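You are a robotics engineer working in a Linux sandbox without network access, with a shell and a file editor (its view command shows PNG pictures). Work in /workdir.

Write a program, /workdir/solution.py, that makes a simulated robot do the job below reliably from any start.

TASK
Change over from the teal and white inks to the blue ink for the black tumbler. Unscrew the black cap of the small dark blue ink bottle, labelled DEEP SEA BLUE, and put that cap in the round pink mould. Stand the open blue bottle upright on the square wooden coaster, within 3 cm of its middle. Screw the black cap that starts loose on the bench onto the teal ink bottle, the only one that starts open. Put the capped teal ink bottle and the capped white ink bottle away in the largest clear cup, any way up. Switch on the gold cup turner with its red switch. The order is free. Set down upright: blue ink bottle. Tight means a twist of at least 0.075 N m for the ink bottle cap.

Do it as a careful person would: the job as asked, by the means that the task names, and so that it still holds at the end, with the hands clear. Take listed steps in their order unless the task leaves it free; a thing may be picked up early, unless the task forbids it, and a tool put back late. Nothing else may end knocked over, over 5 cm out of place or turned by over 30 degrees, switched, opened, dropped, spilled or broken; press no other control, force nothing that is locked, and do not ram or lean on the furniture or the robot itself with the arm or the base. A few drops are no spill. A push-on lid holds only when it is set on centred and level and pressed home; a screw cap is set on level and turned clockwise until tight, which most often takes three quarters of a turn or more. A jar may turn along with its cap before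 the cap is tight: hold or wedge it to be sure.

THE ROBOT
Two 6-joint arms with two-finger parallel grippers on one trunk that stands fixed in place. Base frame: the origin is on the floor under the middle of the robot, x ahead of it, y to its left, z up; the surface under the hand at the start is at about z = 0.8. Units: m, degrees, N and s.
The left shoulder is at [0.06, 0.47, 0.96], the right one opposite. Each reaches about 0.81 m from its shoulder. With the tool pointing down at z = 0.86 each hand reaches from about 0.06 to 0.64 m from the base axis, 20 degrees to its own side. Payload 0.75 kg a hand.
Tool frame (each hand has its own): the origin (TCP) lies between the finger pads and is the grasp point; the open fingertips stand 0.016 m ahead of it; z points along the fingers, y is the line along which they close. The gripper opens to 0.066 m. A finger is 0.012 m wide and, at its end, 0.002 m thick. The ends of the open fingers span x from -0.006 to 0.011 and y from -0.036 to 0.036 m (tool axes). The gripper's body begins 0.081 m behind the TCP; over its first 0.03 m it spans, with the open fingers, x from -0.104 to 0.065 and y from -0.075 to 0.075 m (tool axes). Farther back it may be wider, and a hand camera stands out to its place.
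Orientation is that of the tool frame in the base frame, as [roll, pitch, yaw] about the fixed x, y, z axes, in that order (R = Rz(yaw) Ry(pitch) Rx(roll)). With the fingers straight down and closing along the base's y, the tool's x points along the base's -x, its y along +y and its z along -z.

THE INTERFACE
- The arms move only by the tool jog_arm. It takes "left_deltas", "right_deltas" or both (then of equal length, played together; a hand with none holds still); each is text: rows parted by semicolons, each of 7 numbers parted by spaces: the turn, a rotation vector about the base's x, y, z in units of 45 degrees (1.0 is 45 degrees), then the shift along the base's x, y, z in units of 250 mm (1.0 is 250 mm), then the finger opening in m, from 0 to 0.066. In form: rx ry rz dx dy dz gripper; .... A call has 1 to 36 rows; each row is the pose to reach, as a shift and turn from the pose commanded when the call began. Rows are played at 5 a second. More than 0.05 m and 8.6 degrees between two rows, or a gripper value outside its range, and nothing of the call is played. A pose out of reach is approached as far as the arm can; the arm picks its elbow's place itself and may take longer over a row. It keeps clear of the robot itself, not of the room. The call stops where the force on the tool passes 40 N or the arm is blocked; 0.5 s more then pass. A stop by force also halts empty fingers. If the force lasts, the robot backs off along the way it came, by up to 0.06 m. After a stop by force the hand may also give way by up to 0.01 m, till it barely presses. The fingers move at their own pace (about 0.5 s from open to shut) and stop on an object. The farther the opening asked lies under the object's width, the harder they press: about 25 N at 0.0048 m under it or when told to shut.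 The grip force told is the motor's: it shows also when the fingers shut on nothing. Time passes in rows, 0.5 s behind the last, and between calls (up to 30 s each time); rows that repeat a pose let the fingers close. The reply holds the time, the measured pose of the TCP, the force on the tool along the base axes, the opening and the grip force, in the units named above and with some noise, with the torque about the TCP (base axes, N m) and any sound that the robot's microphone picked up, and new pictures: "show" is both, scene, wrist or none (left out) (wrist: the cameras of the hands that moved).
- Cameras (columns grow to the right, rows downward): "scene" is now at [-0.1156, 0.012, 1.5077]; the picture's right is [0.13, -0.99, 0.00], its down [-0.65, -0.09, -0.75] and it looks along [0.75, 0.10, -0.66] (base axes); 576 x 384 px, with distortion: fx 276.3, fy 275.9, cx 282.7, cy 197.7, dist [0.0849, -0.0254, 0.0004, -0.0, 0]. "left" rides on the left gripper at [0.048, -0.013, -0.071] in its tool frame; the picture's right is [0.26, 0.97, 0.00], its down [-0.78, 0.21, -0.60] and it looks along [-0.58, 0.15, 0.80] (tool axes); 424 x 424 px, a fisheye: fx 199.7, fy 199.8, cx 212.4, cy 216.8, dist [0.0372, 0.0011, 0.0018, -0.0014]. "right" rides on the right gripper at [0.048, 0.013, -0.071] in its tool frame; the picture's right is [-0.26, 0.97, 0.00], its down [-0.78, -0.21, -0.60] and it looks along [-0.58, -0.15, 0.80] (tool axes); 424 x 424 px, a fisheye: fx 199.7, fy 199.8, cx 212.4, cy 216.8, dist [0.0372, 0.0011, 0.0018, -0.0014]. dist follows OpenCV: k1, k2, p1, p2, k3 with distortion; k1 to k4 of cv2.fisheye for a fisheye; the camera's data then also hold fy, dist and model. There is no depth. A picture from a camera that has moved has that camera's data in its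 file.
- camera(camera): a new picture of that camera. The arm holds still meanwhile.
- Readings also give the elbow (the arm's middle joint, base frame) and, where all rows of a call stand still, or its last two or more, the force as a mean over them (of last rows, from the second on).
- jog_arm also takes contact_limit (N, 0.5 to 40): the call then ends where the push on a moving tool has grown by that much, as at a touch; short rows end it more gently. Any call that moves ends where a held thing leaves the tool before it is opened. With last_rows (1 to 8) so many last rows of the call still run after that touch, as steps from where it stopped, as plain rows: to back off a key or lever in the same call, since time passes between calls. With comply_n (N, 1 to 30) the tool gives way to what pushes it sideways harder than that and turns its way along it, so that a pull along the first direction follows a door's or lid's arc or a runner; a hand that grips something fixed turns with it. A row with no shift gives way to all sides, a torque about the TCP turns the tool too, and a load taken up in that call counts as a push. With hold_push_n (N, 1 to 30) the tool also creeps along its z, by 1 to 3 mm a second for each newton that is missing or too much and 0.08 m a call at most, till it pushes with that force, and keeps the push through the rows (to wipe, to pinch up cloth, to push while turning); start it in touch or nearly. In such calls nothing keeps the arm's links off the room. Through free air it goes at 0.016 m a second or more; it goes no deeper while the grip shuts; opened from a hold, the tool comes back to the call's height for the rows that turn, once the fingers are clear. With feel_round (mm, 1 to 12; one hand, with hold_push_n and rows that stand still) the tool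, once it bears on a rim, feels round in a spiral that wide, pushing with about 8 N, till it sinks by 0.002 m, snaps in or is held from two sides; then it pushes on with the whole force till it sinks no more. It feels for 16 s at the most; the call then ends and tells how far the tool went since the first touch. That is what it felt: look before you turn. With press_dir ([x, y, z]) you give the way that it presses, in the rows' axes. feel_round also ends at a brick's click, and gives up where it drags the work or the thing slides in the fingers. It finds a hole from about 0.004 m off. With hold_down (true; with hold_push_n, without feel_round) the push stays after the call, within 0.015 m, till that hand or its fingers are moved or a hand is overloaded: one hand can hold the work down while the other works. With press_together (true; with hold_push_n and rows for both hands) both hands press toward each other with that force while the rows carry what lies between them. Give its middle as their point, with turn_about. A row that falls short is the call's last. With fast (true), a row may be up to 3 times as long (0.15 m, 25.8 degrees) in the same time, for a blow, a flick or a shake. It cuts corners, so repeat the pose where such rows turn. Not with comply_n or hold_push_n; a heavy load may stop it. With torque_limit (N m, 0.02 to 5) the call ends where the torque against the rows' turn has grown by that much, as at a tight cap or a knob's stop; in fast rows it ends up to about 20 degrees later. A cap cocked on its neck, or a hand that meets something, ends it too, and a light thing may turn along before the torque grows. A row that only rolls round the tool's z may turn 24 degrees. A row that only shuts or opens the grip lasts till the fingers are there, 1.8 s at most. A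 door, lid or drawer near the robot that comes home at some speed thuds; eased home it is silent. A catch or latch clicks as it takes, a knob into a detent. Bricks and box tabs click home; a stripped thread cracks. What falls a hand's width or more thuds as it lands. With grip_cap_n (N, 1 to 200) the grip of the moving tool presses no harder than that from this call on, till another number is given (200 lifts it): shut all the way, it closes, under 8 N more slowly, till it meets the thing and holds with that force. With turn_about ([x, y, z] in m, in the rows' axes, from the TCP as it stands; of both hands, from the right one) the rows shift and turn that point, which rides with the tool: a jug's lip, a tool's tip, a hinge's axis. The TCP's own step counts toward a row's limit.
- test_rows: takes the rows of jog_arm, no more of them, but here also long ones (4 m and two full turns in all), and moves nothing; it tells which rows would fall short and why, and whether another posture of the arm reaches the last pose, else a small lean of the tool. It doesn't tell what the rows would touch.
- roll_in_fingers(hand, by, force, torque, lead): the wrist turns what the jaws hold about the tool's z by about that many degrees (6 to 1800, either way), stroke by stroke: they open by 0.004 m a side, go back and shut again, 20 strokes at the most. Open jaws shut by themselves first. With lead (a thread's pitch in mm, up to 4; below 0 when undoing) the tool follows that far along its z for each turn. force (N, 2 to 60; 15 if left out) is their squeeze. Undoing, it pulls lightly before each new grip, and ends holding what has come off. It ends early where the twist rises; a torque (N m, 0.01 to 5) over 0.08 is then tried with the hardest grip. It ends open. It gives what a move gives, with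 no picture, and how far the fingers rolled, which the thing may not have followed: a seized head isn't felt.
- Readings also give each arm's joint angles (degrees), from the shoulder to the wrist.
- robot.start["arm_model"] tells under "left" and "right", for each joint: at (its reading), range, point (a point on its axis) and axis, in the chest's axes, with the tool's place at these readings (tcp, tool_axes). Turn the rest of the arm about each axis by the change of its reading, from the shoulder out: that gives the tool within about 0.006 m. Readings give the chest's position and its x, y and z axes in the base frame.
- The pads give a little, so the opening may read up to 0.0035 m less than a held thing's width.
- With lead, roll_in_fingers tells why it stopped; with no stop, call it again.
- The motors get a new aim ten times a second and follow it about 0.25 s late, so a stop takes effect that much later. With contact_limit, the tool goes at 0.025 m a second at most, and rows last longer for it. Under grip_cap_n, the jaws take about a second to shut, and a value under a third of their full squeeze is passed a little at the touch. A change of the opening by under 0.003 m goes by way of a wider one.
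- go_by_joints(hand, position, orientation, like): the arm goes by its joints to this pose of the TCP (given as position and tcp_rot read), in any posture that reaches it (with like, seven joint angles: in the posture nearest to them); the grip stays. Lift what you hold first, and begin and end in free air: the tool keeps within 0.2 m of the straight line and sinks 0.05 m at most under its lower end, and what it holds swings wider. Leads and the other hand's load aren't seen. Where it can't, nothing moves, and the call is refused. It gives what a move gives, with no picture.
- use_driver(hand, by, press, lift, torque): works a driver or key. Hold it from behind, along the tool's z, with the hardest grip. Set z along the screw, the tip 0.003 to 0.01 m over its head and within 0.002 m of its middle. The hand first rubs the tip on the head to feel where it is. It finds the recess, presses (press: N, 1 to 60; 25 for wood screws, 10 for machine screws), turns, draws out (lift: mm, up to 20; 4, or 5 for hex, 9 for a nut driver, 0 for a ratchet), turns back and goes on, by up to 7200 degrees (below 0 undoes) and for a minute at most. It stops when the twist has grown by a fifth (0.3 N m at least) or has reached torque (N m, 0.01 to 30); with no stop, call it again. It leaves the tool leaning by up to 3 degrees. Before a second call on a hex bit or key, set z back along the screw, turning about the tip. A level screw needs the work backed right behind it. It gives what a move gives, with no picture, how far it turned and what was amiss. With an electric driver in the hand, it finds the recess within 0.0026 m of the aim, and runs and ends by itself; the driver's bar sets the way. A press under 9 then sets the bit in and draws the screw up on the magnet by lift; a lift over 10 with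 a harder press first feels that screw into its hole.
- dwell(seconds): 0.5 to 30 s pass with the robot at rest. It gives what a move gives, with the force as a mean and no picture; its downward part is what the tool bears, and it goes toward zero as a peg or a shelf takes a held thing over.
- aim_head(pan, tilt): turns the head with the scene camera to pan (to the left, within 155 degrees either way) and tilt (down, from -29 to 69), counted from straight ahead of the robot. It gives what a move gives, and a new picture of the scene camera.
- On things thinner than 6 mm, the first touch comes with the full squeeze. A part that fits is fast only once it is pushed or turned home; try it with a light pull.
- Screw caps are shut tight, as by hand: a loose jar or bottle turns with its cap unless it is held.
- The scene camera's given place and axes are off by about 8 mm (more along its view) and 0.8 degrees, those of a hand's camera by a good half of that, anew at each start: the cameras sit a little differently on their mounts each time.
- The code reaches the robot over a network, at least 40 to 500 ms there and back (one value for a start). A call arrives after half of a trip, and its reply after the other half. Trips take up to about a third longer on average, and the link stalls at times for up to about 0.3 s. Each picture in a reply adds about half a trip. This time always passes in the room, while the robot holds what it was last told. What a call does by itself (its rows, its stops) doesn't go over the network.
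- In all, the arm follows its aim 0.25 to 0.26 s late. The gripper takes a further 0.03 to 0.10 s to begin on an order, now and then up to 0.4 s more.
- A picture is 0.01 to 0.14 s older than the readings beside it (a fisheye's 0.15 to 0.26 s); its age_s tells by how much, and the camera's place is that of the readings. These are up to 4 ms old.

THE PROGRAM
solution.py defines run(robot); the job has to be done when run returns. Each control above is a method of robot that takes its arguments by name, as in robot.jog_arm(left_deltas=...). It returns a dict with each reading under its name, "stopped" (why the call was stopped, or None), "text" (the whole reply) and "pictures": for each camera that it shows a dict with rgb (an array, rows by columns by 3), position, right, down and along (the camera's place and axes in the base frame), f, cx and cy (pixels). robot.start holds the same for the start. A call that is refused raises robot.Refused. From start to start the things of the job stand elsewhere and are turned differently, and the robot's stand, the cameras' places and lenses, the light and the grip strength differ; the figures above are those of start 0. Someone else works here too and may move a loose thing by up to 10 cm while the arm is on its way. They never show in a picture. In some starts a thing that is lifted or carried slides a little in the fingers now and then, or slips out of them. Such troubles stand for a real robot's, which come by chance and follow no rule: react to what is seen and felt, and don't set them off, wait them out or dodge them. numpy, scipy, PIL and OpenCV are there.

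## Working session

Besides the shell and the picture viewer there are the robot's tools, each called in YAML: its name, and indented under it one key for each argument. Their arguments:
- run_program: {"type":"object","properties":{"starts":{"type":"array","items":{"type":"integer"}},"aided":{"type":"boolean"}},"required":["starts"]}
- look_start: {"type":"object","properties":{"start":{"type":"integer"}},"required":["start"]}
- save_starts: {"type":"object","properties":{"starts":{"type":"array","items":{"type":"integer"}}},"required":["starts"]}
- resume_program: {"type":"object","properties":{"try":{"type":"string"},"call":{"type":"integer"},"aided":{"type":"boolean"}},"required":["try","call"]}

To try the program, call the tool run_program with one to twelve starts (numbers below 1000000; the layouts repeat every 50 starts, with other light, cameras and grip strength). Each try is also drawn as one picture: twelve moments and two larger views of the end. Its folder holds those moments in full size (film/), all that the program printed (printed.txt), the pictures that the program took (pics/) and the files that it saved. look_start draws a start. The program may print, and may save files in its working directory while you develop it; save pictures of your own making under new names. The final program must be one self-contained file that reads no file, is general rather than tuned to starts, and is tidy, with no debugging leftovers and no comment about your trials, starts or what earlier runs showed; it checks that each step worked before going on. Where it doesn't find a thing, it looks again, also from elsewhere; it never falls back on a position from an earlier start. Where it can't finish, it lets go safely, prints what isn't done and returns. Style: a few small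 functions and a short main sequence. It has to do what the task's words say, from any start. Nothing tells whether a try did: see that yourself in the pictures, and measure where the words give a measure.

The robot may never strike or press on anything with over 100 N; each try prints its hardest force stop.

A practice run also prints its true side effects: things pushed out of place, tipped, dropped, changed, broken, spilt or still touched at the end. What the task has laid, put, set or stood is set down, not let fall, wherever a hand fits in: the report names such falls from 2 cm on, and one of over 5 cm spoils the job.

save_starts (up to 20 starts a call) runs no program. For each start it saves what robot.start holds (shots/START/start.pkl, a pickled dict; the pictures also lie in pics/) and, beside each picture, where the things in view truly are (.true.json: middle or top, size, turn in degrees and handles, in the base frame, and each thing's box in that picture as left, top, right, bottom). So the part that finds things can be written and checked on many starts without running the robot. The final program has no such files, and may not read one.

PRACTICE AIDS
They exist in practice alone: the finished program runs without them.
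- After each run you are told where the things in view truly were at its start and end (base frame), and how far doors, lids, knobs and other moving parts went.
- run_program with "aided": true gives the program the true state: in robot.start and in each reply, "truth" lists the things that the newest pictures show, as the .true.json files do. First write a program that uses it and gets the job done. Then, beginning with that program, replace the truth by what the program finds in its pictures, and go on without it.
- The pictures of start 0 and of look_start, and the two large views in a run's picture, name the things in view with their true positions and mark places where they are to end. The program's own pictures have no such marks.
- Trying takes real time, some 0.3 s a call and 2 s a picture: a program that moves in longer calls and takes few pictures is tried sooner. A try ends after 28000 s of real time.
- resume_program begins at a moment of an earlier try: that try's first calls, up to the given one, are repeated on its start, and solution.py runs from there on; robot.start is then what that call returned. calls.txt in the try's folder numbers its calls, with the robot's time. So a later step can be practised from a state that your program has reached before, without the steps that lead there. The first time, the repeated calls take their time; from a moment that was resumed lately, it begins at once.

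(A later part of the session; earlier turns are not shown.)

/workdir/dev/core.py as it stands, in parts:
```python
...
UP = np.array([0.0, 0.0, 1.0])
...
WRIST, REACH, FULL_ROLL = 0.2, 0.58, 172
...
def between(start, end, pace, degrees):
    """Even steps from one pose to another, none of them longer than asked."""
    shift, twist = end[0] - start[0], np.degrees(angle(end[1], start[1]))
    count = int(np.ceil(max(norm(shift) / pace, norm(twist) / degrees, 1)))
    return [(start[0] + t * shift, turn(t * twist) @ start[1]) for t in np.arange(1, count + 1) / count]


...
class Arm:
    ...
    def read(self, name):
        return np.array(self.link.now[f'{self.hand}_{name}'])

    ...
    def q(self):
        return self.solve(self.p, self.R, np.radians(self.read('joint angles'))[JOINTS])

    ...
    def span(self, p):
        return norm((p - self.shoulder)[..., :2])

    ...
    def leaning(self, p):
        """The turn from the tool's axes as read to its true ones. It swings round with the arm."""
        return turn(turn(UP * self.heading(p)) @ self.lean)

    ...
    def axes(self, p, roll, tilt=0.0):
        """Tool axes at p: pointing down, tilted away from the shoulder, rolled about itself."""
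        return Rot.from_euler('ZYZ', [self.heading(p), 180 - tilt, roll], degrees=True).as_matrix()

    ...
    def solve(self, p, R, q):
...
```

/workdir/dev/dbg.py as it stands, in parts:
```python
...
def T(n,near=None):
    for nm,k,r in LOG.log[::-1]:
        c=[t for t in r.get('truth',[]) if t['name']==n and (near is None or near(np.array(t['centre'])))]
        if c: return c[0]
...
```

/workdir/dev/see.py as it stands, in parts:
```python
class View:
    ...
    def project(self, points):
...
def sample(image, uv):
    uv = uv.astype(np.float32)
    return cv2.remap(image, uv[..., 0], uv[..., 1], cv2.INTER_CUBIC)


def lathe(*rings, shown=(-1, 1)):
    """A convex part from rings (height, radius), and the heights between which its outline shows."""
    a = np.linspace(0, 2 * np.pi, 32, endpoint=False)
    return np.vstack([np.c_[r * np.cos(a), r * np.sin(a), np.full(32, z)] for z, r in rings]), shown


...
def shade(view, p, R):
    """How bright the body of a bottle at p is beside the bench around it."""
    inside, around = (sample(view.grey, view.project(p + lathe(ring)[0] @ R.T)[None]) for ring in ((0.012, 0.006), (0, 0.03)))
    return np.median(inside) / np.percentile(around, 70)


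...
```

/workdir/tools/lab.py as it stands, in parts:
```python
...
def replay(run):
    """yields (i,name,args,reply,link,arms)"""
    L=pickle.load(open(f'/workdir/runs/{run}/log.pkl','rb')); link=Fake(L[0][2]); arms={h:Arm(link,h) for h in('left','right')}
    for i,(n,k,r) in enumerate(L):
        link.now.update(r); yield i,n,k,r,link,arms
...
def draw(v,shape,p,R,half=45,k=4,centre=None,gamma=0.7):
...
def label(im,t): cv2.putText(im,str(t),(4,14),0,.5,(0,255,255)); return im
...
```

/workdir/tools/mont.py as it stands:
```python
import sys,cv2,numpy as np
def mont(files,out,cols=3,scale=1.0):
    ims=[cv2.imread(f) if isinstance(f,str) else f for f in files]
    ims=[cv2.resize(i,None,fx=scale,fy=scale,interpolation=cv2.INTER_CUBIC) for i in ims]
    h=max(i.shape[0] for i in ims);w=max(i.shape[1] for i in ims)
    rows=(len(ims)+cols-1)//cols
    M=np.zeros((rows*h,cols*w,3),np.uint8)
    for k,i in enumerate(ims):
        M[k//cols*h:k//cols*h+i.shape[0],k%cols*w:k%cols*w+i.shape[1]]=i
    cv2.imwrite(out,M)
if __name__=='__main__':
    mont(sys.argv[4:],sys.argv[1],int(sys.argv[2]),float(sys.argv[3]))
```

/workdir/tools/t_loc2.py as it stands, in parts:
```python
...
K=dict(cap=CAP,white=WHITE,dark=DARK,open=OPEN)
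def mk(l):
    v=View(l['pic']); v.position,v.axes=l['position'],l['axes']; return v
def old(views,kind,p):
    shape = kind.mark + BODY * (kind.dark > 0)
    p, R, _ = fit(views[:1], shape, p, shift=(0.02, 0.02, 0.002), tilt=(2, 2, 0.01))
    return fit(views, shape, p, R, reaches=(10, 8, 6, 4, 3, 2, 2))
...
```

run_program:
  starts: [1,5,7,11]
  aided: true

```text
start 1: the program ran to its end; ended at 801 s after 499 calls; force stops 0; side effects: ink teal/cap was dropped, not set down; ink deep sea blue/cap was dropped, not set down; ink deep sea blue was dropped, not set down; picture: runs/030_start1/film.png
truly, at the start (base frame, m): blue ink bottle middle [0.3, -0.1, 0.843], turned -90.0 degrees; coaster mould middle [0.306, -0.224, 0.807], turned 2.0 degrees; wooden coaster middle [0.448, -0.167, 0.806], turned 90.0 degrees; teal ink bottle middle [0.362, -0.01, 0.843], turned 66.0 degrees; large mixing cup middle [0.413, 0.185, 0.845], turned 74.0 degrees; white ink bottle middle [0.3, 0.25, 0.843], turned -90.0 degrees; turner switch middle [0.65, 0.254, 0.941], turned to -12.0 degrees (shut -12.0, open 12.0); ink bottle cap middle [0.3, 0.25, 0.873], turned -90.0 degrees; ink bottle cap middle [0.32, 0.13, 0.817], turned -90.0 degrees; ink bottle cap middle [0.596, -0.479, 0.873], turned -91.0 degrees; ink bottle cap middle [0.596, -0.429, 0.873], turned -69.0 degrees; ink bottle cap middle [0.597, -0.373, 0.873], turned -89.0 degrees; mixing cup middle [0.515, 0.37, 0.833], turned -94.0 degrees; ink bottle cap middle [0.3, -0.1, 0.873], turned -90.0 degrees; yellow ink bottle middle [0.596, -0.479, 0.843], turned -91.0 degrees; orange ink bottle middle [0.596, -0.429, 0.843], turned -69.0 degrees
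truly, at the end (base frame, m): blue ink bottle middle [0.473, -0.278, 0.843], turned -30.0 degrees; coaster mould middle [0.306, -0.224, 0.807], turned 2.0 degrees; wooden coaster middle [0.448, -0.167, 0.806], turned 90.0 degrees; teal ink bottle middle [0.325, -0.04, 0.814], turned 132.0 degrees; large mixing cup middle [0.487, 0.161, 0.845], turned 76.0 degrees; white ink bottle middle [0.367, 0.256, 0.843], turned 91.0 degrees; turner switch middle [0.65, 0.254, 0.941], turned to -12.0 degrees (shut -12.0, open 12.0); ink bottle cap middle [0.367, 0.256, 0.873], turned 91.0 degrees; ink bottle cap middle [0.473, -0.278, 0.873], turned -30.0 degrees; mixing cup middle [0.525, 0.455, 0.833], turned -108.0 degrees; mixing cup middle [0.515, 0.37, 0.833], turned -94.0 degrees; ink bottle cap middle [0.596, -0.479, 0.873], turned -91.0 degrees; ink bottle cap middle [0.596, -0.429, 0.873], turned -69.0 degrees; sponge middle [0.52, 0.61, 0.816]; ink bottle cap middle [0.597, -0.373, 0.873], turned -89.0 degrees; yellow ink bottle middle [0.596, -0.479, 0.843], turned -91.0 degrees
truly, parts that move: turner switch turns from -12 (shut) to 12 (open) degrees: -12 at the start, -12 to -12 on the way, -12 at the end; drive socket turns from 0 (shut) to 360 (open) degrees: 0 at the start, 0 to 0 on the way, 0 at the end
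step: test drop
step: it was not found
step: it was not found
step: it was not found
step: it was not found
step: it was not found
step: it was not found
step: test drop
step: it was not found
step: test drop

start 5: the program ran to its end; ended at 878 s after 550 calls; force stops 1, the hardest at 42 N; side effects: big cup was pushed out of place; ink white/cap was dropped, not set down; picture: runs/030_start5/film.png
truly, at the start (base frame, m): blue ink bottle middle [0.3, -0.15, 0.843], turned -90.0 degrees; coaster mould middle [0.281, -0.427, 0.807], turned -15.0 degrees; wooden coaster middle [0.338, -0.241, 0.806], turned -87.0 degrees; teal ink bottle middle [0.424, -0.134, 0.843], turned 148.0 degrees; large mixing cup middle [0.33, 0.274, 0.845], turned 4.0 degrees; white ink bottle middle [0.3, 0.2, 0.843], turned -90.0 degrees; turner switch middle [0.65, 0.204, 0.941], turned to -12.0 degrees (shut -12.0, open 12.0); ink bottle cap middle [0.3, -0.15, 0.873], turned -90.0 degrees; ink bottle cap middle [0.3, 0.2, 0.873], turned -90.0 degrees; ink bottle cap middle [0.32, 0.08, 0.817], turned -90.0 degrees
truly, at the end (base frame, m): blue ink bottle middle [0.264, -0.16, 0.843], turned 19.0 degrees; coaster mould middle [0.281, -0.427, 0.807], turned -15.0 degrees; wooden coaster middle [0.338, -0.241, 0.806], turned -87.0 degrees; teal ink bottle middle [0.43, -0.137, 0.843], turned 151.0 degrees; large mixing cup middle [0.216, 0.328, 0.845], turned -15.0 degrees; white ink bottle middle [0.577, 0.075, 0.814], turned 170.0 degrees; turner switch middle [0.65, 0.204, 0.941], turned to -12.0 degrees (shut -12.0, open 12.0); ink bottle cap middle [0.266, 0.001, 0.817], turned -54.0 degrees; mixing cup middle [0.515, 0.32, 0.833],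 turned -94.0 degrees; ink bottle cap middle [0.581, 0.105, 0.813], turned 170.0 degrees; mixing cup middle [0.525, 0.405, 0.833], turned -108.0 degrees; ink bottle cap middle [0.264, -0.16, 0.873], turned 19.0 degrees; drive socket middle [0.65, 0.153, 0.896], turned to 0.0 degrees (shut 0.0, open 360.0); cup turner middle [0.649, 0.083, 0.869], turned -90.0 degrees; ink bottle cap middle [0.596, -0.479, 0.873], turned -69.0 degrees; ink bottle cap middle [0.597, -0.423, 0.873], turned -89.0 degrees
truly, parts that move: turner switch turns from -12 (shut) to 12 (open) degrees: -12 at the start, -12 to -12 on the way, -12 at the end; drive socket turns from 0 (shut) to 360 (open) degrees: 0 at the start, 0 to 0 on the way, 0 at the end
step: test drop
step: it is no longer where it was seen
step: it is no longer where it was seen
step: it was not found
step: test drop
step: it was not found
step: the right hand did not get to its place
step: the right hand did not get to its place
step: the right hand did not get to its place
step: the right hand did not get to its place
step: the right hand did not get to its place
step: test drop
step: it was not found
step: the right hand did not get to its place
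step: it was not found
step: stopped in row 9 (left hand): the force on the tool passed its limit at 42 N (the readings are from after the stop); the commanded pose is now the measured one
step: jog_arm was refused: row 1 steps farther than a row can; nothing moved
step: the left hand did not get to its place

start 7: the program ran to its end; ended at 777 s after 493 calls; force stops 0; side effects: ink deep sea blue was dropped, not set down; ink deep sea blue/cap was dropped, not set down; ink teal/cap was dropped, not set down; picture: runs/030_start7/film.png
truly, at the start (base frame, m): blue ink bottle middle [0.35, -0.1, 0.843], turned -90.0 degrees; coaster mould middle [0.344, -0.287, 0.807], turned 3.0 degrees; wooden coaster middle [0.483, -0.137, 0.806], turned -118.0 degrees; teal ink bottle middle [0.473, 0.063, 0.843], turned 167.0 degrees; large mixing cup middle [0.455, 0.376, 0.845], turned -30.0 degrees; white ink bottle middle [0.35, 0.25, 0.843], turned -90.0 degrees; turner switch middle [0.7, 0.254, 0.941], turned to -12.0 degrees (shut -12.0, open 12.0); ink bottle cap middle [0.35, 0.25, 0.873], turned -90.0 degrees; ink bottle cap middle [0.37, 0.13, 0.817], turned -90.0 degrees
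truly, at the end (base frame, m): blue ink bottle middle [0.284, -0.089, 0.843], turned -41.0 degrees; coaster mould middle [0.344, -0.287, 0.807], turned 3.0 degrees; wooden coaster middle [0.483, -0.137, 0.806], turned -118.0 degrees; teal ink bottle middle [0.473, 0.063, 0.843], turned 167.0 degrees; large mixing cup middle [0.455, 0.376, 0.845], turned -30.0 degrees; white ink bottle middle [0.373, 0.278, 0.843], turned -127.0 degrees; turner switch middle [0.7, 0.254, 0.941], turned to -12.0 degrees (shut -12.0, open 12.0); ink bottle cap middle [0.373, 0.278, 0.873], turned -127.0 degrees; mixing cup middle [0.575, 0.455, 0.833], turned -108.0 degrees; mixing cup middle [0.565, 0.37, 0.833], turned -94.0 degrees; sponge middle [0.57, 0.61, 0.816]; ink bottle cap middle [0.646, -0.479, 0.873], turned -91.0 degrees; ink bottle cap middle [0.646, -0.429, 0.873], turned -69.0 degrees; ink bottle cap middle [0.647, -0.373, 0.873], turned -89.0 degrees
truly, parts that move: turner switch turns from -12 (shut) to 12 (open) degrees: -12 at the start, -12 to -12 on the way, -12 at the end; drive socket turns from 0 (shut) to 360 (open) degrees: 0 at the start, 0 to 0 on the way, 0 at the end
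step: test drop
step: it was not found
step: test drop
step: it was not found
step: the right hand did not get to its place
step: test drop
step: it was not found
step: it was not found
step: the left hand did not get to its place

start 11: the program ran to its end; ended at 497 s after 333 calls; force stops 7, the hardest at 40 N; side effects: ink deep sea blue was dropped, not set down; blue ink bottle was let fall 8 cm into its place; picture: runs/030_start11/film.png
truly, at the start (base frame, m): blue ink bottle middle [0.3, -0.1, 0.843], turned -90.0 degrees; coaster mould middle [0.313, -0.249, 0.807], turned 3.0 degrees; wooden coaster middle [0.435, -0.213, 0.806], turned -88.0 degrees; teal ink bottle middle [0.281, 0.0, 0.843], turned -79.0 degrees; large mixing cup middle [0.394, 0.313, 0.845], turned -162.0 degrees; white ink bottle middle [0.3, 0.25, 0.843], turned -90.0 degrees; turner switch middle [0.65, 0.254, 0.941], turned to -12.0 degrees (shut -12.0, open 12.0); ink bottle cap middle [0.3, 0.25, 0.873], turned -90.0 degrees; ink bottle cap middle [0.32, 0.13, 0.817], turned -90.0 degrees; ink bottle cap middle [0.3, -0.1, 0.873], turned -90.0 degrees; ink bottle cap middle [0.596, -0.479, 0.873], turned -91.0 degrees; ink bottle cap middle [0.596, -0.429, 0.873], turned -69.0 degrees; ink bottle cap middle [0.597, -0.373, 0.873], turned -89.0 degrees; mixing cup middle [0.515, 0.37, 0.833], turned -94.0 degrees; yellow ink bottle middle [0.596, -0.479, 0.843], turned -91.0 degrees; drive socket middle [0.65, 0.203, 0.896], turned to 0.0 degrees (shut 0.0, open 360.0)
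truly, at the end (base frame, m): blue ink bottle middle [0.34, -0.062, 0.843], turned 167.0 degrees; coaster mould middle [0.313, -0.249, 0.807], turned 3.0 degrees; wooden coaster middle [0.435, -0.213, 0.806], turned -88.0 degrees; teal ink bottle middle [0.281, 0.0, 0.843], turned -79.0 degrees; large mixing cup middle [0.394, 0.313, 0.845], turned -162.0 degrees; white ink bottle middle [0.437, 0.208, 0.814], turned -51.0 degrees; turner switch middle [0.65, 0.254, 0.941], turned to -12.0 degrees (shut -12.0, open 12.0); mixing cup middle [0.525, 0.455, 0.833], turned -108.0 degrees; mixing cup middle [0.515, 0.37, 0.833], turned -94.0 degrees; ink bottle cap middle [0.596, -0.479, 0.873], turned -91.0 degrees; ink bottle cap middle [0.596, -0.429, 0.873], turned -69.0 degrees; sponge middle [0.52, 0.61, 0.816]; ink bottle cap middle [0.597, -0.373, 0.873], turned -89.0 degrees; yellow ink bottle middle [0.596, -0.479, 0.843], turned -91.0 degrees; orange ink bottle middle [0.596, -0.429, 0.843], turned -69.0 degrees; red ink bottle middle [0.597, -0.373, 0.843], turned -89.0 degrees
truly, parts that move: turner switch turns from -12 (shut) to 12 (open) degrees: -12 at the start, -12 to -12 on the way, -12 at the end; drive socket turns from 0 (shut) to 360 (open) degrees: 0 at the start, 0 to 0 on the way, 0 at the end
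step: test drop
step: stopped in row 7 (left hand): the force on the tool passed its limit at 40 N (the readings are from after the stop); the commanded pose is now the measured one
step: stopped in row 4 (left hand): the force on the tool passed its limit at 40 N (the readings are from after the stop); the commanded pose is now the measured one
step: stopped in row 4 (left hand): the force on the tool passed its limit at 40 N (the readings are from after the stop); the commanded pose is now the measured one
step: stopped in row 4 (left hand): the force on the tool passed its limit at 40 N (the readings are from after the stop); the commanded pose is now the measured one
step: stopped in row 4 (left hand): the force on the tool passed its limit at 40 N (the readings are from after the stop); the commanded pose is now the measured one
step: stopped in row 4 (left hand): the force on the tool passed its limit at 40 N (the readings are from after the stop); the commanded pose is now the measured one
step: stopped in row 4 (left hand): the force on the tool passed its limit at 40 N (the readings are from after the stop); the commanded pose is now the measured one
step: test drop
step: it was not found
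step: test drop
step: it was not found
step: it was not found
step: it was not found
step: it was not found
step: it was not found
```

```bash
cd /workdir && for s in 11 7; do echo "## $s"; grep -vE "track drift|calib|=====|search" runs/030_start$s/debug.txt | grep -vE "then \| tcp \[ ?0.3[0-9]* +-?0.4[67]" | cut -c1-175 | awk '!/STOP/' | sed -n '1,75p'; done
```

```text
## 11
[12 18s] locate [0.324  0.1393 0.7932] seen lean [-1.  5.  0.] score 0.94 mark 1.0 body 0.26 cap ('true', [-4.0, -9.3])
[22 31s] take cap roll -160 width 0.0211 foot [ 3.2  0.  18. ] force 27.0
[23 31s] taken | tcp [0.322 0.137 0.82 ] roll -160 w 0.0211 Fz 0.6 Mz 0.02 | cap [0.321, 0.13, 0.818] tilt 1
[30 46s] TROUBLE test drop
[31 46s] then | tcp [0.34  0.124 0.913] roll 141 w 0.0 Fz -4.2 Mz 0.05 |
[45 70s] locate [0.4283 0.0242 0.7922] seen lean [ 1.8  6.8 -0.1] score 0.88 mark 1.0 body 0.27 cap ('true', [-9.3, -3.2])
[49 77s] TROUBLE stopped in row 7 (left hand): the force on the tool passed its limit at 40 N (the readings are from after the stop); the commanded pose is now the measured on
[50 77s] then | tcp [0.424 0.027 0.831] roll -0 w 0.0366 Fz -3.1 Mz 0.03 | cap [0.419, 0.021, 0.817] tilt 0
[53 79s] TROUBLE stopped in row 4 (left hand): the force on the tool passed its limit at 40 N (the readings are from after the stop); the commanded pose is now the measured on
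[54 79s] then | tcp [0.422 0.028 0.843] roll -1 w 0.0366 Fz -1.5 Mz 0.05 | cap [0.419, 0.021, 0.817] tilt 0
[57 81s] TROUBLE stopped in row 4 (left hand): the force on the tool passed its limit at 40 N (the readings are from after the stop); the commanded pose is now the measured on
[58 81s] then | tcp [0.42  0.032 0.861] roll -1 w 0.0366 Fz -1.5 Mz 0.0 | cap [0.419, 0.021, 0.817] tilt 0
[61 83s] TROUBLE stopped in row 4 (left hand): the force on the tool passed its limit at 40 N (the readings are from after the stop); the commanded pose is now the measured on
[62 83s] then | tcp [0.42  0.032 0.882] roll -1 w 0.0366 Fz 0.2 Mz -0.03 | cap [0.419, 0.021, 0.817] tilt 0
[65 85s] TROUBLE stopped in row 4 (left hand): the force on the tool passed its limit at 40 N (the readings are from after the stop); the commanded pose is now the measured on
[66 85s] then | tcp [0.42  0.032 0.906] roll -1 w 0.0366 Fz 2.1 Mz 0.04 | cap [0.419, 0.021, 0.817] tilt 0
[74 96s] TROUBLE stopped in row 4 (left hand): the force on the tool passed its limit at 40 N (the readings are from after the stop); the commanded pose is now the measured on
[75 96s] then | tcp [0.419 0.033 0.976] roll -1 w 0.0366 Fz 2.2 Mz -0.01 | cap [0.419, 0.021, 0.817] tilt 0
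[80 102s] TROUBLE stopped in row 4 (left hand): the force on the tool passed its limit at 40 N (the readings are from after the stop); the commanded pose is now the measured o
[81 102s] then | tcp [0.418 0.034 0.981] roll -1 w 0.0366 Fz -4.8 Mz 0.03 | cap [0.419, 0.021, 0.817] tilt 0
[94 122s] locate [ 0.2964 -0.0956  0.7984] seen lean [ 1.1 -0.3  0. ] score 0.87 mark 1.0 body 0.32 dark ('true', [3.6, -4.4])
[108 138s] take dark roll 130 width 0.021 foot [ 4.9  0.  75.1] force 27.4
[109 138s] taken | tcp [ 0.298 -0.098  0.877] roll 130 w 0.021 Fz 1.9 Mz 0.04 | blue  [0.3, -0.1, 0.843] tilt 0 yaw -90 cap [0, 0, 30] tilt 0 rel 0
[115 152s] SOUND heard thud
[116 153s] TROUBLE test drop
[118 153s] then | tcp [ 0.32  -0.079  1.008] roll -129 w 0.0 Fz 4.7 Mz -0.01 | blue  [0.34, -0.062, 0.843] tilt 0 yaw 167 cap [0, 0, 30] tilt 0 rel 0
[129 173s] locate [ 0.3375 -0.0582  0.7988] seen lean [1.2 0.  0. ] score 0.85 mark 1.0 body 0.32 dark ('true', [2.5, -3.8])
[139 185s] take dark roll 130 width 0.0205 foot [ 2.4 -0.  75.9] force 26.7
[140 185s] taken | tcp [ 0.338 -0.059  0.878] roll 130 w 0.0205 Fz -0.9 Mz 0.0 | blue  [0.34, -0.062, 0.843] tilt 0 yaw 167 cap [0, 0, 30] tilt 0 rel 0
[140 185s] RETAKEN! dark
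[157 214s] locate [0.2993 0.2567 0.7967] seen lean [-1.4  3.1  0. ] score 0.73 mark 1.0 body 0.45 white ('true', [0.7, -6.7])
[157 214s] seek failed white [0.2852 0.2451 0.8   ]
[168 235s] locate [ 0.3371 -0.0607  0.7992] seen lean [ 3.7 -0.6 -0.1] score 0.65 mark 0.96 body 0.27 white None
[168 235s] seek failed white [ 0.3279 -0.0572  0.8   ]
[168 235s] TROUBLE it was not found
[170 235s] then | tcp [ 0.327 -0.058  0.931] roll -1 w 0.066 Fz -1.9 Mz 0.07 | blue  [0.34, -0.062, 0.843] tilt 0 yaw 167 cap [0, 0, 30] tilt 0 rel 0
[181 253s] locate [0.2991 0.256  0.797 ] seen lean [-0.8  2.8  0. ] score 0.77 mark 1.0 body 0.5 white ('true', [0.9, -6.0])
[191 264s] take white roll 90 width 0.0203 foot [ 2.   0.  74.6] force 27.2
[192 264s] taken | tcp [0.299 0.254 0.876] roll 90 w 0.0203 Fz -0.4 Mz 0.0 | white [0.3, 0.25, 0.843] tilt 0 yaw -90 cap [0, 1, 30] tilt 0 rel 0
[198 277s] SOUND heard thud
[199 279s] TROUBLE test drop
[200 279s] then | tcp [0.346 0.279 0.99 ] roll -113 w 0.0 Fz -1.8 Mz 0.05 |
[211 297s] locate [ 0.3366 -0.0606  0.7993] seen lean [ 3.8 -1.3 -0.1] score 0.67 mark 0.88 body 0.27 white None
[211 297s] seek failed white [ 0.3279 -0.0572  0.8   ]
[225 321s] locate [ 0.3441 -0.0551  0.7969] seen lean [ 0.9  3.5 -0. ] score 0.76 mark 0.95 body 0.32 white None
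[225 321s] seek failed white [0.3607 0.0211 0.8   ]
[225 321s] TROUBLE it was not found
[226 321s] then | tcp [ 0.332 -0.022  0.928] roll 90 w 0.0659 Fz -2.5 Mz 0.04 | blue  [0.34, -0.062, 0.843] tilt 0 yaw 167 cap [0, 0, 30] tilt 0 rel 0
[232 329s] strays []
[240 344s] locate [ 0.3373 -0.0603  0.7989] seen lean [ 3.7 -0.6 -0.1] score 0.65 mark 0.95 body 0.27 white None
[240 344s] seek failed white [ 0.3278 -0.0572  0.8   ]
[247 359s] seek failed white [0.361  0.0247 0.8   ]
[247 359s] TROUBLE it was not found
[248 359s] then | tcp [0.362 0.024 0.93 ] roll 0 w 0.0659 Fz -0.7 Mz -0.03 |
[254 367s] strays []
[262 382s] locate [ 0.3372 -0.0599  0.799 ] seen lean [ 3.  -0.5 -0.1] score 0.65 mark 0.88 body 0.26 white None
[262 382s] seek failed white [ 0.3298 -0.0582  0.8   ]
[274 403s] locate [ 0.3443 -0.0555  0.7967] seen lean [ 0.9  3.7 -0. ] score 0.77 mark 0.95 body 0.32 white None
[274 403s] seek failed white [0.3609 0.0225 0.8   ]
[274 403s] TROUBLE it was not found
[275 403s] then | tcp [ 0.331 -0.024  0.93 ] roll 90 w 0.0659 Fz -6.3 Mz 0.05 | blue  [0.34, -0.062, 0.843] tilt 0 yaw 167 cap [0, 0, 30] tilt 0 rel 0
[281 411s] strays []
[290 427s] locate [ 0.336  -0.0643  0.801 ] seen lean [ 7.  -2.  -0.2] score 0.63 mark 0.94 body 0.29 white None
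[290 427s] seek failed white [ 0.3298 -0.0561  0.8   ]
[297 442s] seek failed white [0.3607 0.0267 0.8   ]
[297 442s] TROUBLE it was not found
[298 442s] then | tcp [0.363 0.027 0.927] roll -0 w 0.0659 Fz -3.1 Mz -0.03 |
[304 450s] strays []
[312 465s] locate [ 0.3371 -0.0606  0.7988] seen lean [ 3.7 -0.8 -0.1] score 0.66 mark 0.92 body 0.27 white None
[312 465s] seek failed white [ 0.3261 -0.0574  0.8   ]
[326 489s] locate [ 0.3444 -0.0553  0.7969] seen lean [ 1.1  3.7 -0. ] score 0.8 mark 0.93 body 0.32 white None
[326 489s] seek failed white [0.3589 0.0226 0.8   ]
[326 489s] TROUBLE it was not found
[327 489s] then | tcp [ 0.333 -0.024  0.934] roll 90 w 0.0659 Fz -4.0 Mz 0.01 | blue  [0.34, -0.062, 0.843] tilt 0 yaw 167 cap [0, 0, 30] tilt 0 rel 0
## 7
[15 21s] locate [0.37   0.1333 0.7956] seen lean [-1.3  0.1  0. ] score 1.0 mark 1.0 body 0.24 cap ('true', [-0.0, -3.3])
[25 33s] take cap roll -160 width 0.0208 foot [ 3.3 -0.  17.1] force 28.3
[26 33s] taken | tcp [0.369 0.132 0.818] roll -160 w 0.0208 Fz -0.4 Mz -0.03 | cap [0.37, 0.13, 0.817] tilt 0
[32 46s] SOUND heard thud
[33 48s] TROUBLE test drop
[34 48s] then | tcp [0.415 0.133 0.976] roll 94 w 0.0 Fz -0.1 Mz 0.02 |
[51 75s] locate [ 0.4437 -0.0257  0.804 ] seen lean [10.1 -9.4  0.1] score 0.62 mark 0.88 body 0.26 cap ('true', [23.3, 13.7])
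[51 75s] seek failed cap [0.4658 0.0203 0.8   ]
[55 81s] seek failed cap [0.4797 0.0892 0.8   ]
[55 81s] TROUBLE it was not found
[56 81s] then | tcp [0.48  0.089 0.932] roll -90 w 0.0656 Fz 4.8 Mz -0.04 | teal  [0.473, 0.063, 0.843] tilt 0 yaw 167
[62 88s] strays [[0.415, 0.298, 0.8], [0.494, 0.086, 0.8], [0.407, -0.087, 0.8]]
[66 98s] lying [ 0.4645 -0.0036  0.8008] 291 roll -161 0.76 0.77
[70 110s] lying [ 0.4646 -0.0044  0.7993] 290 roll -160 0.94 0.9
[72 112s] lying [ 0.4643 -0.004   0.7989] 290 roll -160 0.96 0.91
[86 128s] take cap roll -159.90401967473167 width 0.0203 foot [-3.1  0.  20.5] force 27.8
[87 128s] taken | tcp [ 0.465 -0.002  0.819] roll -160 w 0.0203 Fz 0.5 Mz -0.01 | cap [0.468, -0.013, 0.811] tilt 105
[87 128s] spot [0.39   0.08   0.7985]
[94 145s]   touch -6.0 [ 1.7 -1.6 -1.1] [ 3.7 -4.4  6.4]
[100 154s] slanted [-0.1  0.7 -1.7] | tcp [0.392 0.078 0.819] roll 0 w 0.0194 Fz -0.4 Mz 0.05 | cap [0.382, 0.089, 0.813] tilt 97
[105 167s]   touch -6.0 [ 4.4 -4.2  8. ] [-4.3  6.1 14.7]
[106 167s] stood up | tcp [0.389 0.082 0.815] roll 172 w 0.0194 Fz 14.7 Mz 0.04 | cap [0.395, 0.078, 0.829] tilt 18
[112 177s] left | tcp [0.387 0.08  0.929] roll 172 w 0.0321 Fz 2.7 Mz -0.01 | cap [0.39, 0.079, 0.817] tilt 0
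[127 204s] locate [0.3915 0.0808 0.7977] seen lean [-1.1  0.5  0. ] score 0.99 mark 1.0 body 0.26 cap ('true', [-1.5, -1.8])
[137 216s] take cap roll -140 width 0.0208 foot [ 3.5 -0.  16.4] force 28.0
[138 216s] taken | tcp [0.39  0.082 0.817] roll -140 w 0.0208 Fz 0.2 Mz -0.02 | cap [0.39, 0.079, 0.817] tilt 0
[138 216s] RETAKEN! cap
[157 248s] locate [ 0.3489 -0.103   0.7974] seen lean [0.6 1.9 0. ] score 0.82 mark 1.0 body 0.31 dark ('true', [1.1, 3.0])
[171 264s] take dark roll 130 width 0.0207 foot [ 1.7 -0.  80.1] force 27.9
[172 264s] taken | tcp [ 0.352 -0.103  0.881] roll 130 w 0.0207 Fz -0.6 Mz 0.04 | blue  [0.352, -0.1, 0.843] tilt 2 yaw -90 cap [1, 1, 30] tilt 2 rel 0
[179 276s] SOUND heard thud
[180 278s] TROUBLE test drop
[182 278s] then | tcp [ 0.355 -0.107  1.02 ] roll 72 w 0.0001 Fz -1.7 Mz -0.01 |
[196 298s] locate [0.3517 0.2515 0.7976] seen lean [-1.1  2.2 -0. ] score 0.63 mark 1.0 body 0.75 dark None
[196 298s] seek failed dark [0.3565 0.2757 0.8   ]
[200 305s] seek failed dark [0.437 0.085 0.8  ]
[200 305s] TROUBLE it was not found
[201 305s] then | tcp [0.437 0.084 0.93 ] roll -90 w 0.0659 Fz 0.2 Mz -0.08 | teal  [0.473, 0.063, 0.843] tilt 0 yaw 167 cap [-83, 15, -26] tilt 0 rel 235
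[207 313s] strays [[0.493, 0.082, 0.8]]
[211 322s] lying [0.5902 0.1313 0.8004] 329 roll 170 0.63 0.45
[219 341s] lying [ 0.3836 -0.0393  0.7997] 47 roll -170 0.82 0.84
[223 349s] lying [ 0.3902 -0.0363  0.798 ] 48 roll -170 0.95 0.9
[225 352s] lying [ 0.3903 -0.0361  0.7984] 48 roll -170 0.94 0.88
[239 368s] take dark roll -170.0 width 0.0263 foot [ 2.6  0.  20.1] force 27.4
[240 368s] taken | tcp [ 0.393 -0.041  0.82 ] roll -170 w 0.0263 Fz 0.5 Mz 0.03 | blue  [0.402, -0.029, 0.814] tilt 91 yaw -42 cap [21, 22, 0] tilt 91 rel 0
[240 368s] spot [ 0.29   -0.1     0.7985]
[247 384s]   touch -6.0 [ 1.1  1.8 -0.4] [ 3.9  6.8 11.1]
[253 394s] slanted [-0.9 -0.1 -0.5] | tcp [ 0.291 -0.099  0.822] roll -0 w 0.0267 Fz 2.2 Mz 0.12 | blue  [0.278, -0.099, 0.814] tilt 91 yaw 147 cap [-17, -25, -1] tilt 91 rel 
[258 406s]   touch -6.0 [3.4 2.8 2. ] [-1.4 -6.4  7.2]
[259 406s] stood up | tcp [ 0.287 -0.103  0.834] roll 173 w 0.0267 Fz 7.2 Mz 0.04 | blue  [0.282, -0.089, 0.843] tilt 3 yaw -42 cap [-2, 0, 30] tilt 3 rel 0
[263 413s] TROUBLE the right hand did not get to its place
[265 413s] then | tcp [ 0.287 -0.104  0.874] roll 156 w 0.0396 Fz -11.1 Mz -0.03 | blue  [0.284, -0.089, 0.843] tilt 0 yaw -41 cap [0, 0, 30] tilt 0 rel 0
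[284 445s] locate [ 0.2827 -0.0926  0.7981] seen lean [0.4 1.9 0. ] score 0.87 mark 1.0 body 0.27 dark ('true', [1.3, 3.6])
[294 456s] take dark roll 130 width 0.0202 foot [ 2.4 -0.  73.6] force 27.6
[295 456s] taken | tcp [ 0.284 -0.094  0.876] roll 130 w 0.0202 Fz 0.0 Mz 0.03 | blue  [0.284, -0.089, 0.843] tilt 0 yaw -41 cap [0, 0, 30] tilt 0 rel 0
[295 456s] RETAKEN! dark
[313 485s] locate [0.3504 0.2498 0.7976] seen lean [ 0.9  0.6 -0. ] score 0.92 mark 1.0 body 0.75 white ('true', [-0.4, 0.2])
[323 496s] take white roll 90 width 0.0204 foot [ 2.8 -0.  74.4] force 28.8
[324 496s] taken | tcp [0.349 0.249 0.875] roll 90 w 0.0204 Fz 0.3 Mz 0.03 | white [0.35, 0.25, 0.843] tilt 0 yaw -90 cap [0, 0, 30] tilt 0 rel 0
[330 508s] SOUND heard thud
[331 510s] TROUBLE test drop
[332 510s] then | tcp [0.366 0.276 0.965] roll -31 w 0.0 Fz 0.9 Mz 0.05 |
[349 536s] locate [ 0.2844 -0.088   0.7992] seen lean [-0.3  0.2 -0. ] score 0.71 mark 0.82 body 0.3 white None
[349 536s] seek failed white [ 0.2837 -0.062   0.8   ]
[359 550s] locate [0.467  0.0729 0.7974] seen lean [ 7.9 -0.2 -0.1] score 0.4 mark 0.68 body 0.91 white None
[359 550s] seek failed white [0.437 0.085 0.8  ]
[359 550s] TROUBLE it was not found
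[360 550s] then | tcp [0.461 0.085 0.929] roll 140 w 0.066 Fz 1.4 Mz 0.0 | teal  [0.473, 0.063, 0.843] tilt 0 yaw 167
[366 558s] strays [[0.493, 0.082, 0.8]]
[370 568s] lying [0.4182 0.0939 0.7998] 211 roll -77 0.61 0.42
[373 576s] lying [0.4614 0.234  0.8003] 340 roll 170 0.71 0.5
[388 605s] locate [ 0.2845 -0.0882  0.7989] seen lean [-0.3 -0.1 -0. ] score 0.69 mark 0.82 body 0.32 white None
[388 605s] seek failed white [ 0.2978 -0.0686  0.8   ]
[391 609s] seek failed white [0.3649 0.0887 0.8   ]
[391 609s] TROUBLE it was not found
```

```bash
cd /workdir/tools && cat > t_x.py <<'EOF'
from lab import *
for run,calls in (('030_start11',(45,47,49,53)),('030_start7',(259,260,261,262,263))):
    for i,n,k,r,link,arms in replay(run):
        if i in calls:
            a=arms['left' if '11' in run else 'right']
            print(run,i,n,a.p,'span',a.span(a.p).round(3),a.shoulder,a.read('joint angles'),[ (kk[:8],str(v)[:120]) for kk,v in r.items() if 'reach' in kk])
EOF
python3 t_x.py; cd ..; for s in 5 1; do echo "## $s"; grep -vE "track drift|calib|=====|search|STOP|locate|seek failed|touch|take " runs/030_start$s/debug.txt | grep -vE "then \| tcp \[ ?0.3[0-9]* +-?0.4[67]" | cut -c1-165 | sed -n "1,$((s==5?52:16))p"; done
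```

```text
030_start11 45 camera [0.4057 0.026  0.9351] span 0.563 [0.0601 0.4699 0.9602] [52.  43.8  0.  46.3  0.2 86.4  0.7] []
030_start11 47 jog_arm [0.4277 0.0241 0.8551] span 0.578 [0.0601 0.4699 0.9602] [ 49.1  66.5   0.   18.    4.1 101.2  -0.7] []
030_start11 49 jog_arm [0.4238 0.027  0.8309] span 0.573 [0.0601 0.4699 0.9602] [49.2 62.6  0.  30.5  4.1 92.8 -1.2] []
030_start11 53 jog_arm [0.4224 0.0281 0.8434] span 0.571 [0.0601 0.4699 0.9602] [49.2 59.9  0.  33.4  4.2 91.8 -1.1] []
030_start7 259 camera [ 0.2868 -0.1033  0.8335] span 0.431 [ 0.0601 -0.4699  0.9601] [ 58.4  15.7   0.  134.7   1.3 -16.8 171.2] []
030_start7 260 jog_arm [ 0.2869 -0.1028  0.834 ] span 0.432 [ 0.0601 -0.4699  0.9601] [ 58.5  15.7   0.  134.7   1.3 -16.9 171.1] []
030_start7 261 jog_arm [ 0.2868 -0.1033  0.8335] span 0.431 [ 0.0601 -0.4699  0.9601] [ 58.5  15.7   0.  134.7   1.5 -16.7 170.8] []
030_start7 262 jog_arm [ 0.2873 -0.1034  0.8689] span 0.431 [ 0.0601 -0.4699  0.9601] [ 58.5   9.2   0.  133.9   3.8  -9.6 168.5] []
030_start7 263 jog_arm [ 0.2872 -0.1039  0.874 ] span 0.431 [ 0.0601 -0.4699  0.9601] [ 58.2   8.    0.  130.7   3.3  -0.2 152.8] [('right ha', "row 4 (row 4: the arm can't take that pose from this posture; short by 0.002 m and 3.0 degrees)")]
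## 5
[28 38s] taken | tcp [0.319 0.084 0.821] roll -160 w 0.0208 Fz 1.1 Mz -0.04 | cap [0.319, 0.08, 0.818] tilt 0
[35 54s] TROUBLE test drop
[36 54s] then | tcp [0.331 0.067 0.914] roll 106 w 0.0 Fz -2.1 Mz 0.02 |
[52 80s] TROUBLE it is no longer where it was seen
[54 80s] then | tcp [ 0.376 -0.059  0.854] roll 0 w 0.0369 Fz -1.5 Mz 0.03 | cap [0.374, -0.058, 0.809] tilt 105
[70 108s] TROUBLE it is no longer where it was seen
[72 108s] then | tcp [ 0.377 -0.06   0.851] roll -0 w 0.0371 Fz -2.3 Mz -0.01 | cap [0.374, -0.058, 0.809] tilt 105
[89 138s] TROUBLE it was not found
[91 138s] then | tcp [ 0.436 -0.138  0.932] roll -90 w 0.0659 Fz 4.5 Mz -0.04 | teal  [0.424, -0.134, 0.843] tilt 0 yaw 148
[96 145s] strays [[0.346, 0.215, 0.8], [0.341, -0.165, 0.8], [0.43, -0.139, 0.8]]
[101 156s] lying [0.3311 0.1311 0.8021] 319 roll 170 0.54 0.39
[108 172s] lying [ 0.3711 -0.061   0.8003] 115 roll 118 0.98 0.79
[112 182s] lying [ 0.3703 -0.0603  0.799 ] 112 roll 121 0.89 0.71
[114 184s] lying [ 0.3714 -0.0596  0.7988] 112 roll 121 0.89 0.76
[131 203s] taken | tcp [ 0.376 -0.069  0.818] roll 120 w 0.0199 Fz 1.5 Mz -0.02 | cap [0.372, -0.057, 0.81] tilt 106
[131 203s] spot [0.27   0.     0.7984]
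[146 232s] slanted [-2.3 -2.5 -3. ] | tcp [0.273 0.002 0.82 ] roll -0 w 0.0184 Fz 2.3 Mz -0.1 | cap [0.261, -0.011, 0.81] tilt 104
[152 245s] stood up | tcp [ 0.269 -0.003  0.817] roll 172 w 0.0183 Fz 16.1 Mz -0.02 | cap [0.264, 0.012, 0.832] tilt 24
[158 256s] left | tcp [ 0.268 -0.     0.933] roll 170 w 0.0314 Fz -1.5 Mz 0.01 | cap [0.265, 0.002, 0.817] tilt 0
[185 296s] taken | tcp [0.267 0.006 0.82 ] roll -160 w 0.0202 Fz 0.2 Mz 0.0 | cap [0.266, 0.001, 0.818] tilt 0
[185 296s] RETAKEN! cap
[213 339s] taken | tcp [ 0.298 -0.15   0.874] roll 130 w 0.0207 Fz 1.1 Mz 0.0 | blue  [0.3, -0.15, 0.843] tilt 1 yaw -90 cap [-1, 0, 30] tilt 1 rel 0
[219 351s] SOUND heard thud
[220 353s] TROUBLE test drop
[222 353s] then | tcp [ 0.304 -0.177  0.992] roll -125 w 0.0 Fz -1.4 Mz -0.03 |
[244 392s] TROUBLE it was not found
[245 392s] then | tcp [0.307 0.2   0.929] roll -1 w 0.066 Fz -3.3 Mz 0.01 | white [0.3, 0.2, 0.843] tilt 0 yaw -90 cap [0, 0, 30] tilt 0 rel 0
[251 400s] strays [[0.418, -0.134, 0.8]]
[255 409s] lying [ 0.3726 -0.1405  0.8   ] 44 roll -170 0.82 0.7
[259 418s] lying [ 0.3728 -0.1405  0.7985] 44 roll -170 0.92 0.9
[261 420s] lying [ 0.3729 -0.1405  0.7985] 44 roll -170 0.96 0.91
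[278 438s] taken | tcp [ 0.374 -0.146  0.818] roll -170 w 0.0249 Fz -0.5 Mz 0.02 | blue  [0.384, -0.139, 0.815] tilt 91 yaw -50 cap [24, 19, -1] tilt 91 rel 0
[278 438s] spot [ 0.27   -0.1     0.7993]
[292 466s] slanted [-0.1  0.2  1.3] | tcp [ 0.269 -0.101  0.82 ] roll 0 w 0.0262 Fz 1.0 Mz -0.08 | blue  [0.259, -0.103, 0.814] tilt 92 yaw 151 cap [-15, -27, -1] ti
[298 479s] stood up | tcp [ 0.264 -0.104  0.831] roll 172 w 0.0268 Fz 9.4 Mz -0.1 | blue  [0.275, -0.064, 0.814] tilt 93 yaw -25
[302 486s] TROUBLE the right hand did not get to its place
[304 486s] then | tcp [ 0.262 -0.118  0.852] roll 152 w 0.0401 Fz -10.3 Mz 0.02 |
[306 488s] TROUBLE the right hand did not get to its place
[308 488s] then | tcp [ 0.264 -0.117  0.858] roll 152 w 0.0401 Fz -10.7 Mz 0.01 |
[310 490s] TROUBLE the right hand did not get to its place
[312 490s] then | tcp [ 0.266 -0.115  0.862] roll 152 w 0.0401 Fz -8.2 Mz 0.1 |
[314 491s] TROUBLE the right hand did not get to its place
[316 491s] then | tcp [ 0.268 -0.114  0.87 ] roll 152 w 0.0401 Fz -8.6 Mz -0.04 | blue  [0.28, -0.067, 0.813] tilt 91 yaw -25
[318 493s] TROUBLE the right hand did not get to its place
[320 493s] then | tcp [ 0.269 -0.113  0.875] roll 152 w 0.0401 Fz -8.1 Mz 0.07 | blue  [0.28, -0.067, 0.813] tilt 91 yaw -25
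[348 534s] taken | tcp [0.298 0.202 0.875] roll 90 w 0.0208 Fz 3.4 Mz -0.01 | white [0.301, 0.2, 0.843] tilt 1 yaw -90 cap [0, 0, 30] tilt 1 rel 0
[354 545s] SOUND heard thud
[355 547s] TROUBLE test drop
[356 547s] then | tcp [0.314 0.219 0.994] roll 6 w 0.0 Fz -1.0 Mz 0.0 |
[374 577s] TROUBLE it was not found
[375 577s] then | tcp [0.24  0.002 0.931] roll -1 w 0.0659 Fz -1.2 Mz 0.08 | cap [0.266, 0.001, 0.817] tilt 0
[381 585s] strays [[0.271, -0.004, 0.8], [0.52, 0.328, 0.8]]
## 1
[26 33s] taken | tcp [0.317 0.126 0.821] roll -130 w 0.021 Fz -0.6 Mz 0.01 | cap [0.32, 0.13, 0.817] tilt 0
[32 46s] SOUND heard thud
[33 47s] TROUBLE test drop
[34 47s] then | tcp [0.367 0.149 0.974] roll 35 w 0.0002 Fz -2.9 Mz 0.0 |
[65 96s] TROUBLE it was not found
[67 96s] then | tcp [ 0.278 -0.095  0.931] roll -0 w 0.0662 Fz 2.2 Mz 0.07 | blue  [0.3, -0.1, 0.843] tilt 0 yaw -90 cap [0, 0, 30] tilt 0 rel 0
[72 104s] strays [[0.326, 0.276, 0.8], [0.329, -0.097, 0.8]]
[76 112s] lying [0.2985 0.2159 0.8029] 295 roll -161 0.58 0.39
[83 129s] lying [ 0.3522 -0.0255  0.8002] 73 roll 164 0.65 0.45
[90 147s] lying [0.3495 0.0573 0.8032] 311 roll 170 0.37 0.42
[117 196s] TROUBLE it was not found
[119 196s] then | tcp [ 0.28  -0.098  0.93 ] roll -0 w 0.0662 Fz -2.2 Mz -0.01 | blue  [0.3, -0.1, 0.843] tilt 0 yaw -90 cap [0, 0, 30] tilt 0 rel 0
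[124 204s] strays [[0.328, 0.274, 0.8]]
[128 211s] lying [0.3095 0.217  0.8034] 165 roll -30 0.57 0.36
[131 218s] lying [0.3476 0.0616 0.8032] 311 roll 170 0.37 0.41
[158 266s] TROUBLE it was not found
```

```bash
cd /workdir/tools && cat > t_x.py <<'EOF'
from lab import *
for i,n,k,r,link,arms in replay('030_start7'):
    if i==4: break
a=arms['right']
for tilt in (45,40,35):
  out=[]
  for span in (.4,.44,.48,.5,.52,.54,.56):
    q=a.q; p=a.shoulder+[span,0,-.14]
    for pose in between((a.p,a.R),(p,a.axes(p,0,0)),.01,2)+between((p,a.axes(p,0,0)),(p,a.axes(p,0,tilt)),.01,1): q=a.solve(*pose,q)
    out.append(round(float(np.degrees(q[4]))))
  print(tilt,out)
a=arms['left']; p=a.shoulder+[.3,-.4,-.14]; a.lean=np.array([0,5.,0]); print(a.span(p),a.span(p+WRIST*a.leaning(p).T@UP))
EOF
python3 t_x.py; python3 collect_loc.py 27; cat > t_loc3.py <<'EOF'
from t_loc2 import *
B={}; ims=[]
for l in L:
    if l['kind']=='cap' or not l['true'] or l['true']['name'][:3]=='ink' or l['true']['tilt']>5: continue
    views=[mk(x) for x in l['looks']]; kind=K[l['kind']]
    p,R,s=old(views,kind,l['p']); name=l['true']['name'][:5]
    if s<.5: continue
    def sh(view,z,r,pc):
        inside,around=(sample(view.grey,view.project(p+lathe(ring)[0]@R.T)[None]) for ring in ((z,r),(0,0.03)))
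        return np.percentile(inside,pc)/np.percentile(around,70)
    for z,r,pc in ((.012,.006,50),(.008,.006,50),(.012,.006,80),(.018,.008,80),(.012,.009,60)):
        x=[sh(v,z,r,pc) for v in views]
        B.setdefault((z,r,pc,'mean'),{}).setdefault(name,[]).append(round(float(np.mean(x)),2)); B.setdefault((z,r,pc,'max'),{}).setdefault(name,[]).append(round(float(np.max(x)),2))
    if name=='white' and np.mean([shade(v,p,R) for v in views])<.57 and len(ims)<6: ims+=[label(draw(v,kind.mark,p,R,half=(35,45),k=3),'%.2f'%shade(v,p,R)) for v in views]
for k,v in B.items(): print(k,'white',sorted(v['white'])[:3],'blue',sorted(v['blue '])[-3:],'teal',sorted(v['teal '])[-3:])
mont(ims,'/workdir/view/a.png',6,1)
EOF
python3 t_loc3.py
```

```text
45 [-21, -16, -12, -9, -7, -4, -2]
40 [-12, -8, -3, -1, 2, 4, 7]
35 [-3, 1, 5, 7, 10, 12, 15]
0.5 0.48256885145046835
202
(0.012, 0.006, 50, 'mean') white [0.45, 0.49, 0.56] blue [0.35, 0.36, 0.37] teal [0.48, 0.48, 0.5]
(0.012, 0.006, 50, 'max') white [0.59, 0.64, 0.66] blue [0.42, 0.43, 0.43] teal [0.53, 0.63, 0.66]
(0.008, 0.006, 50, 'mean') white [0.46, 0.53, 0.57] blue [0.36, 0.37, 0.37] teal [0.39, 0.4, 0.52]
(0.008, 0.006, 50, 'max') white [0.65, 0.66, 0.66] blue [0.42, 0.44, 0.45] teal [0.46, 0.48, 0.73]
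(0.012, 0.006, 80, 'mean') white [0.68, 0.71, 0.71] blue [0.43, 0.45, 0.45] teal [0.76, 0.77, 0.79]
(0.012, 0.006, 80, 'max') white [0.72, 0.72, 0.72] blue [0.5, 0.51, 0.52] teal [0.82, 0.83, 0.84]
(0.018, 0.008, 80, 'mean') white [0.71, 0.71, 0.71] blue [0.4, 0.4, 0.4] teal [0.78, 0.78, 0.79]
(0.018, 0.008, 80, 'max') white [0.71, 0.71, 0.71] blue [0.46, 0.48, 0.49] teal [0.83, 0.88, 0.88]
(0.012, 0.009, 60, 'mean') white [0.63, 0.64, 0.66] blue [0.37, 0.37, 0.37] teal [0.47, 0.51, 0.54]
(0.012, 0.009, 60, 'max') white [0.64, 0.66, 0.67] blue [0.42, 0.43, 0.43] teal [0.52, 0.53, 0.66]
```

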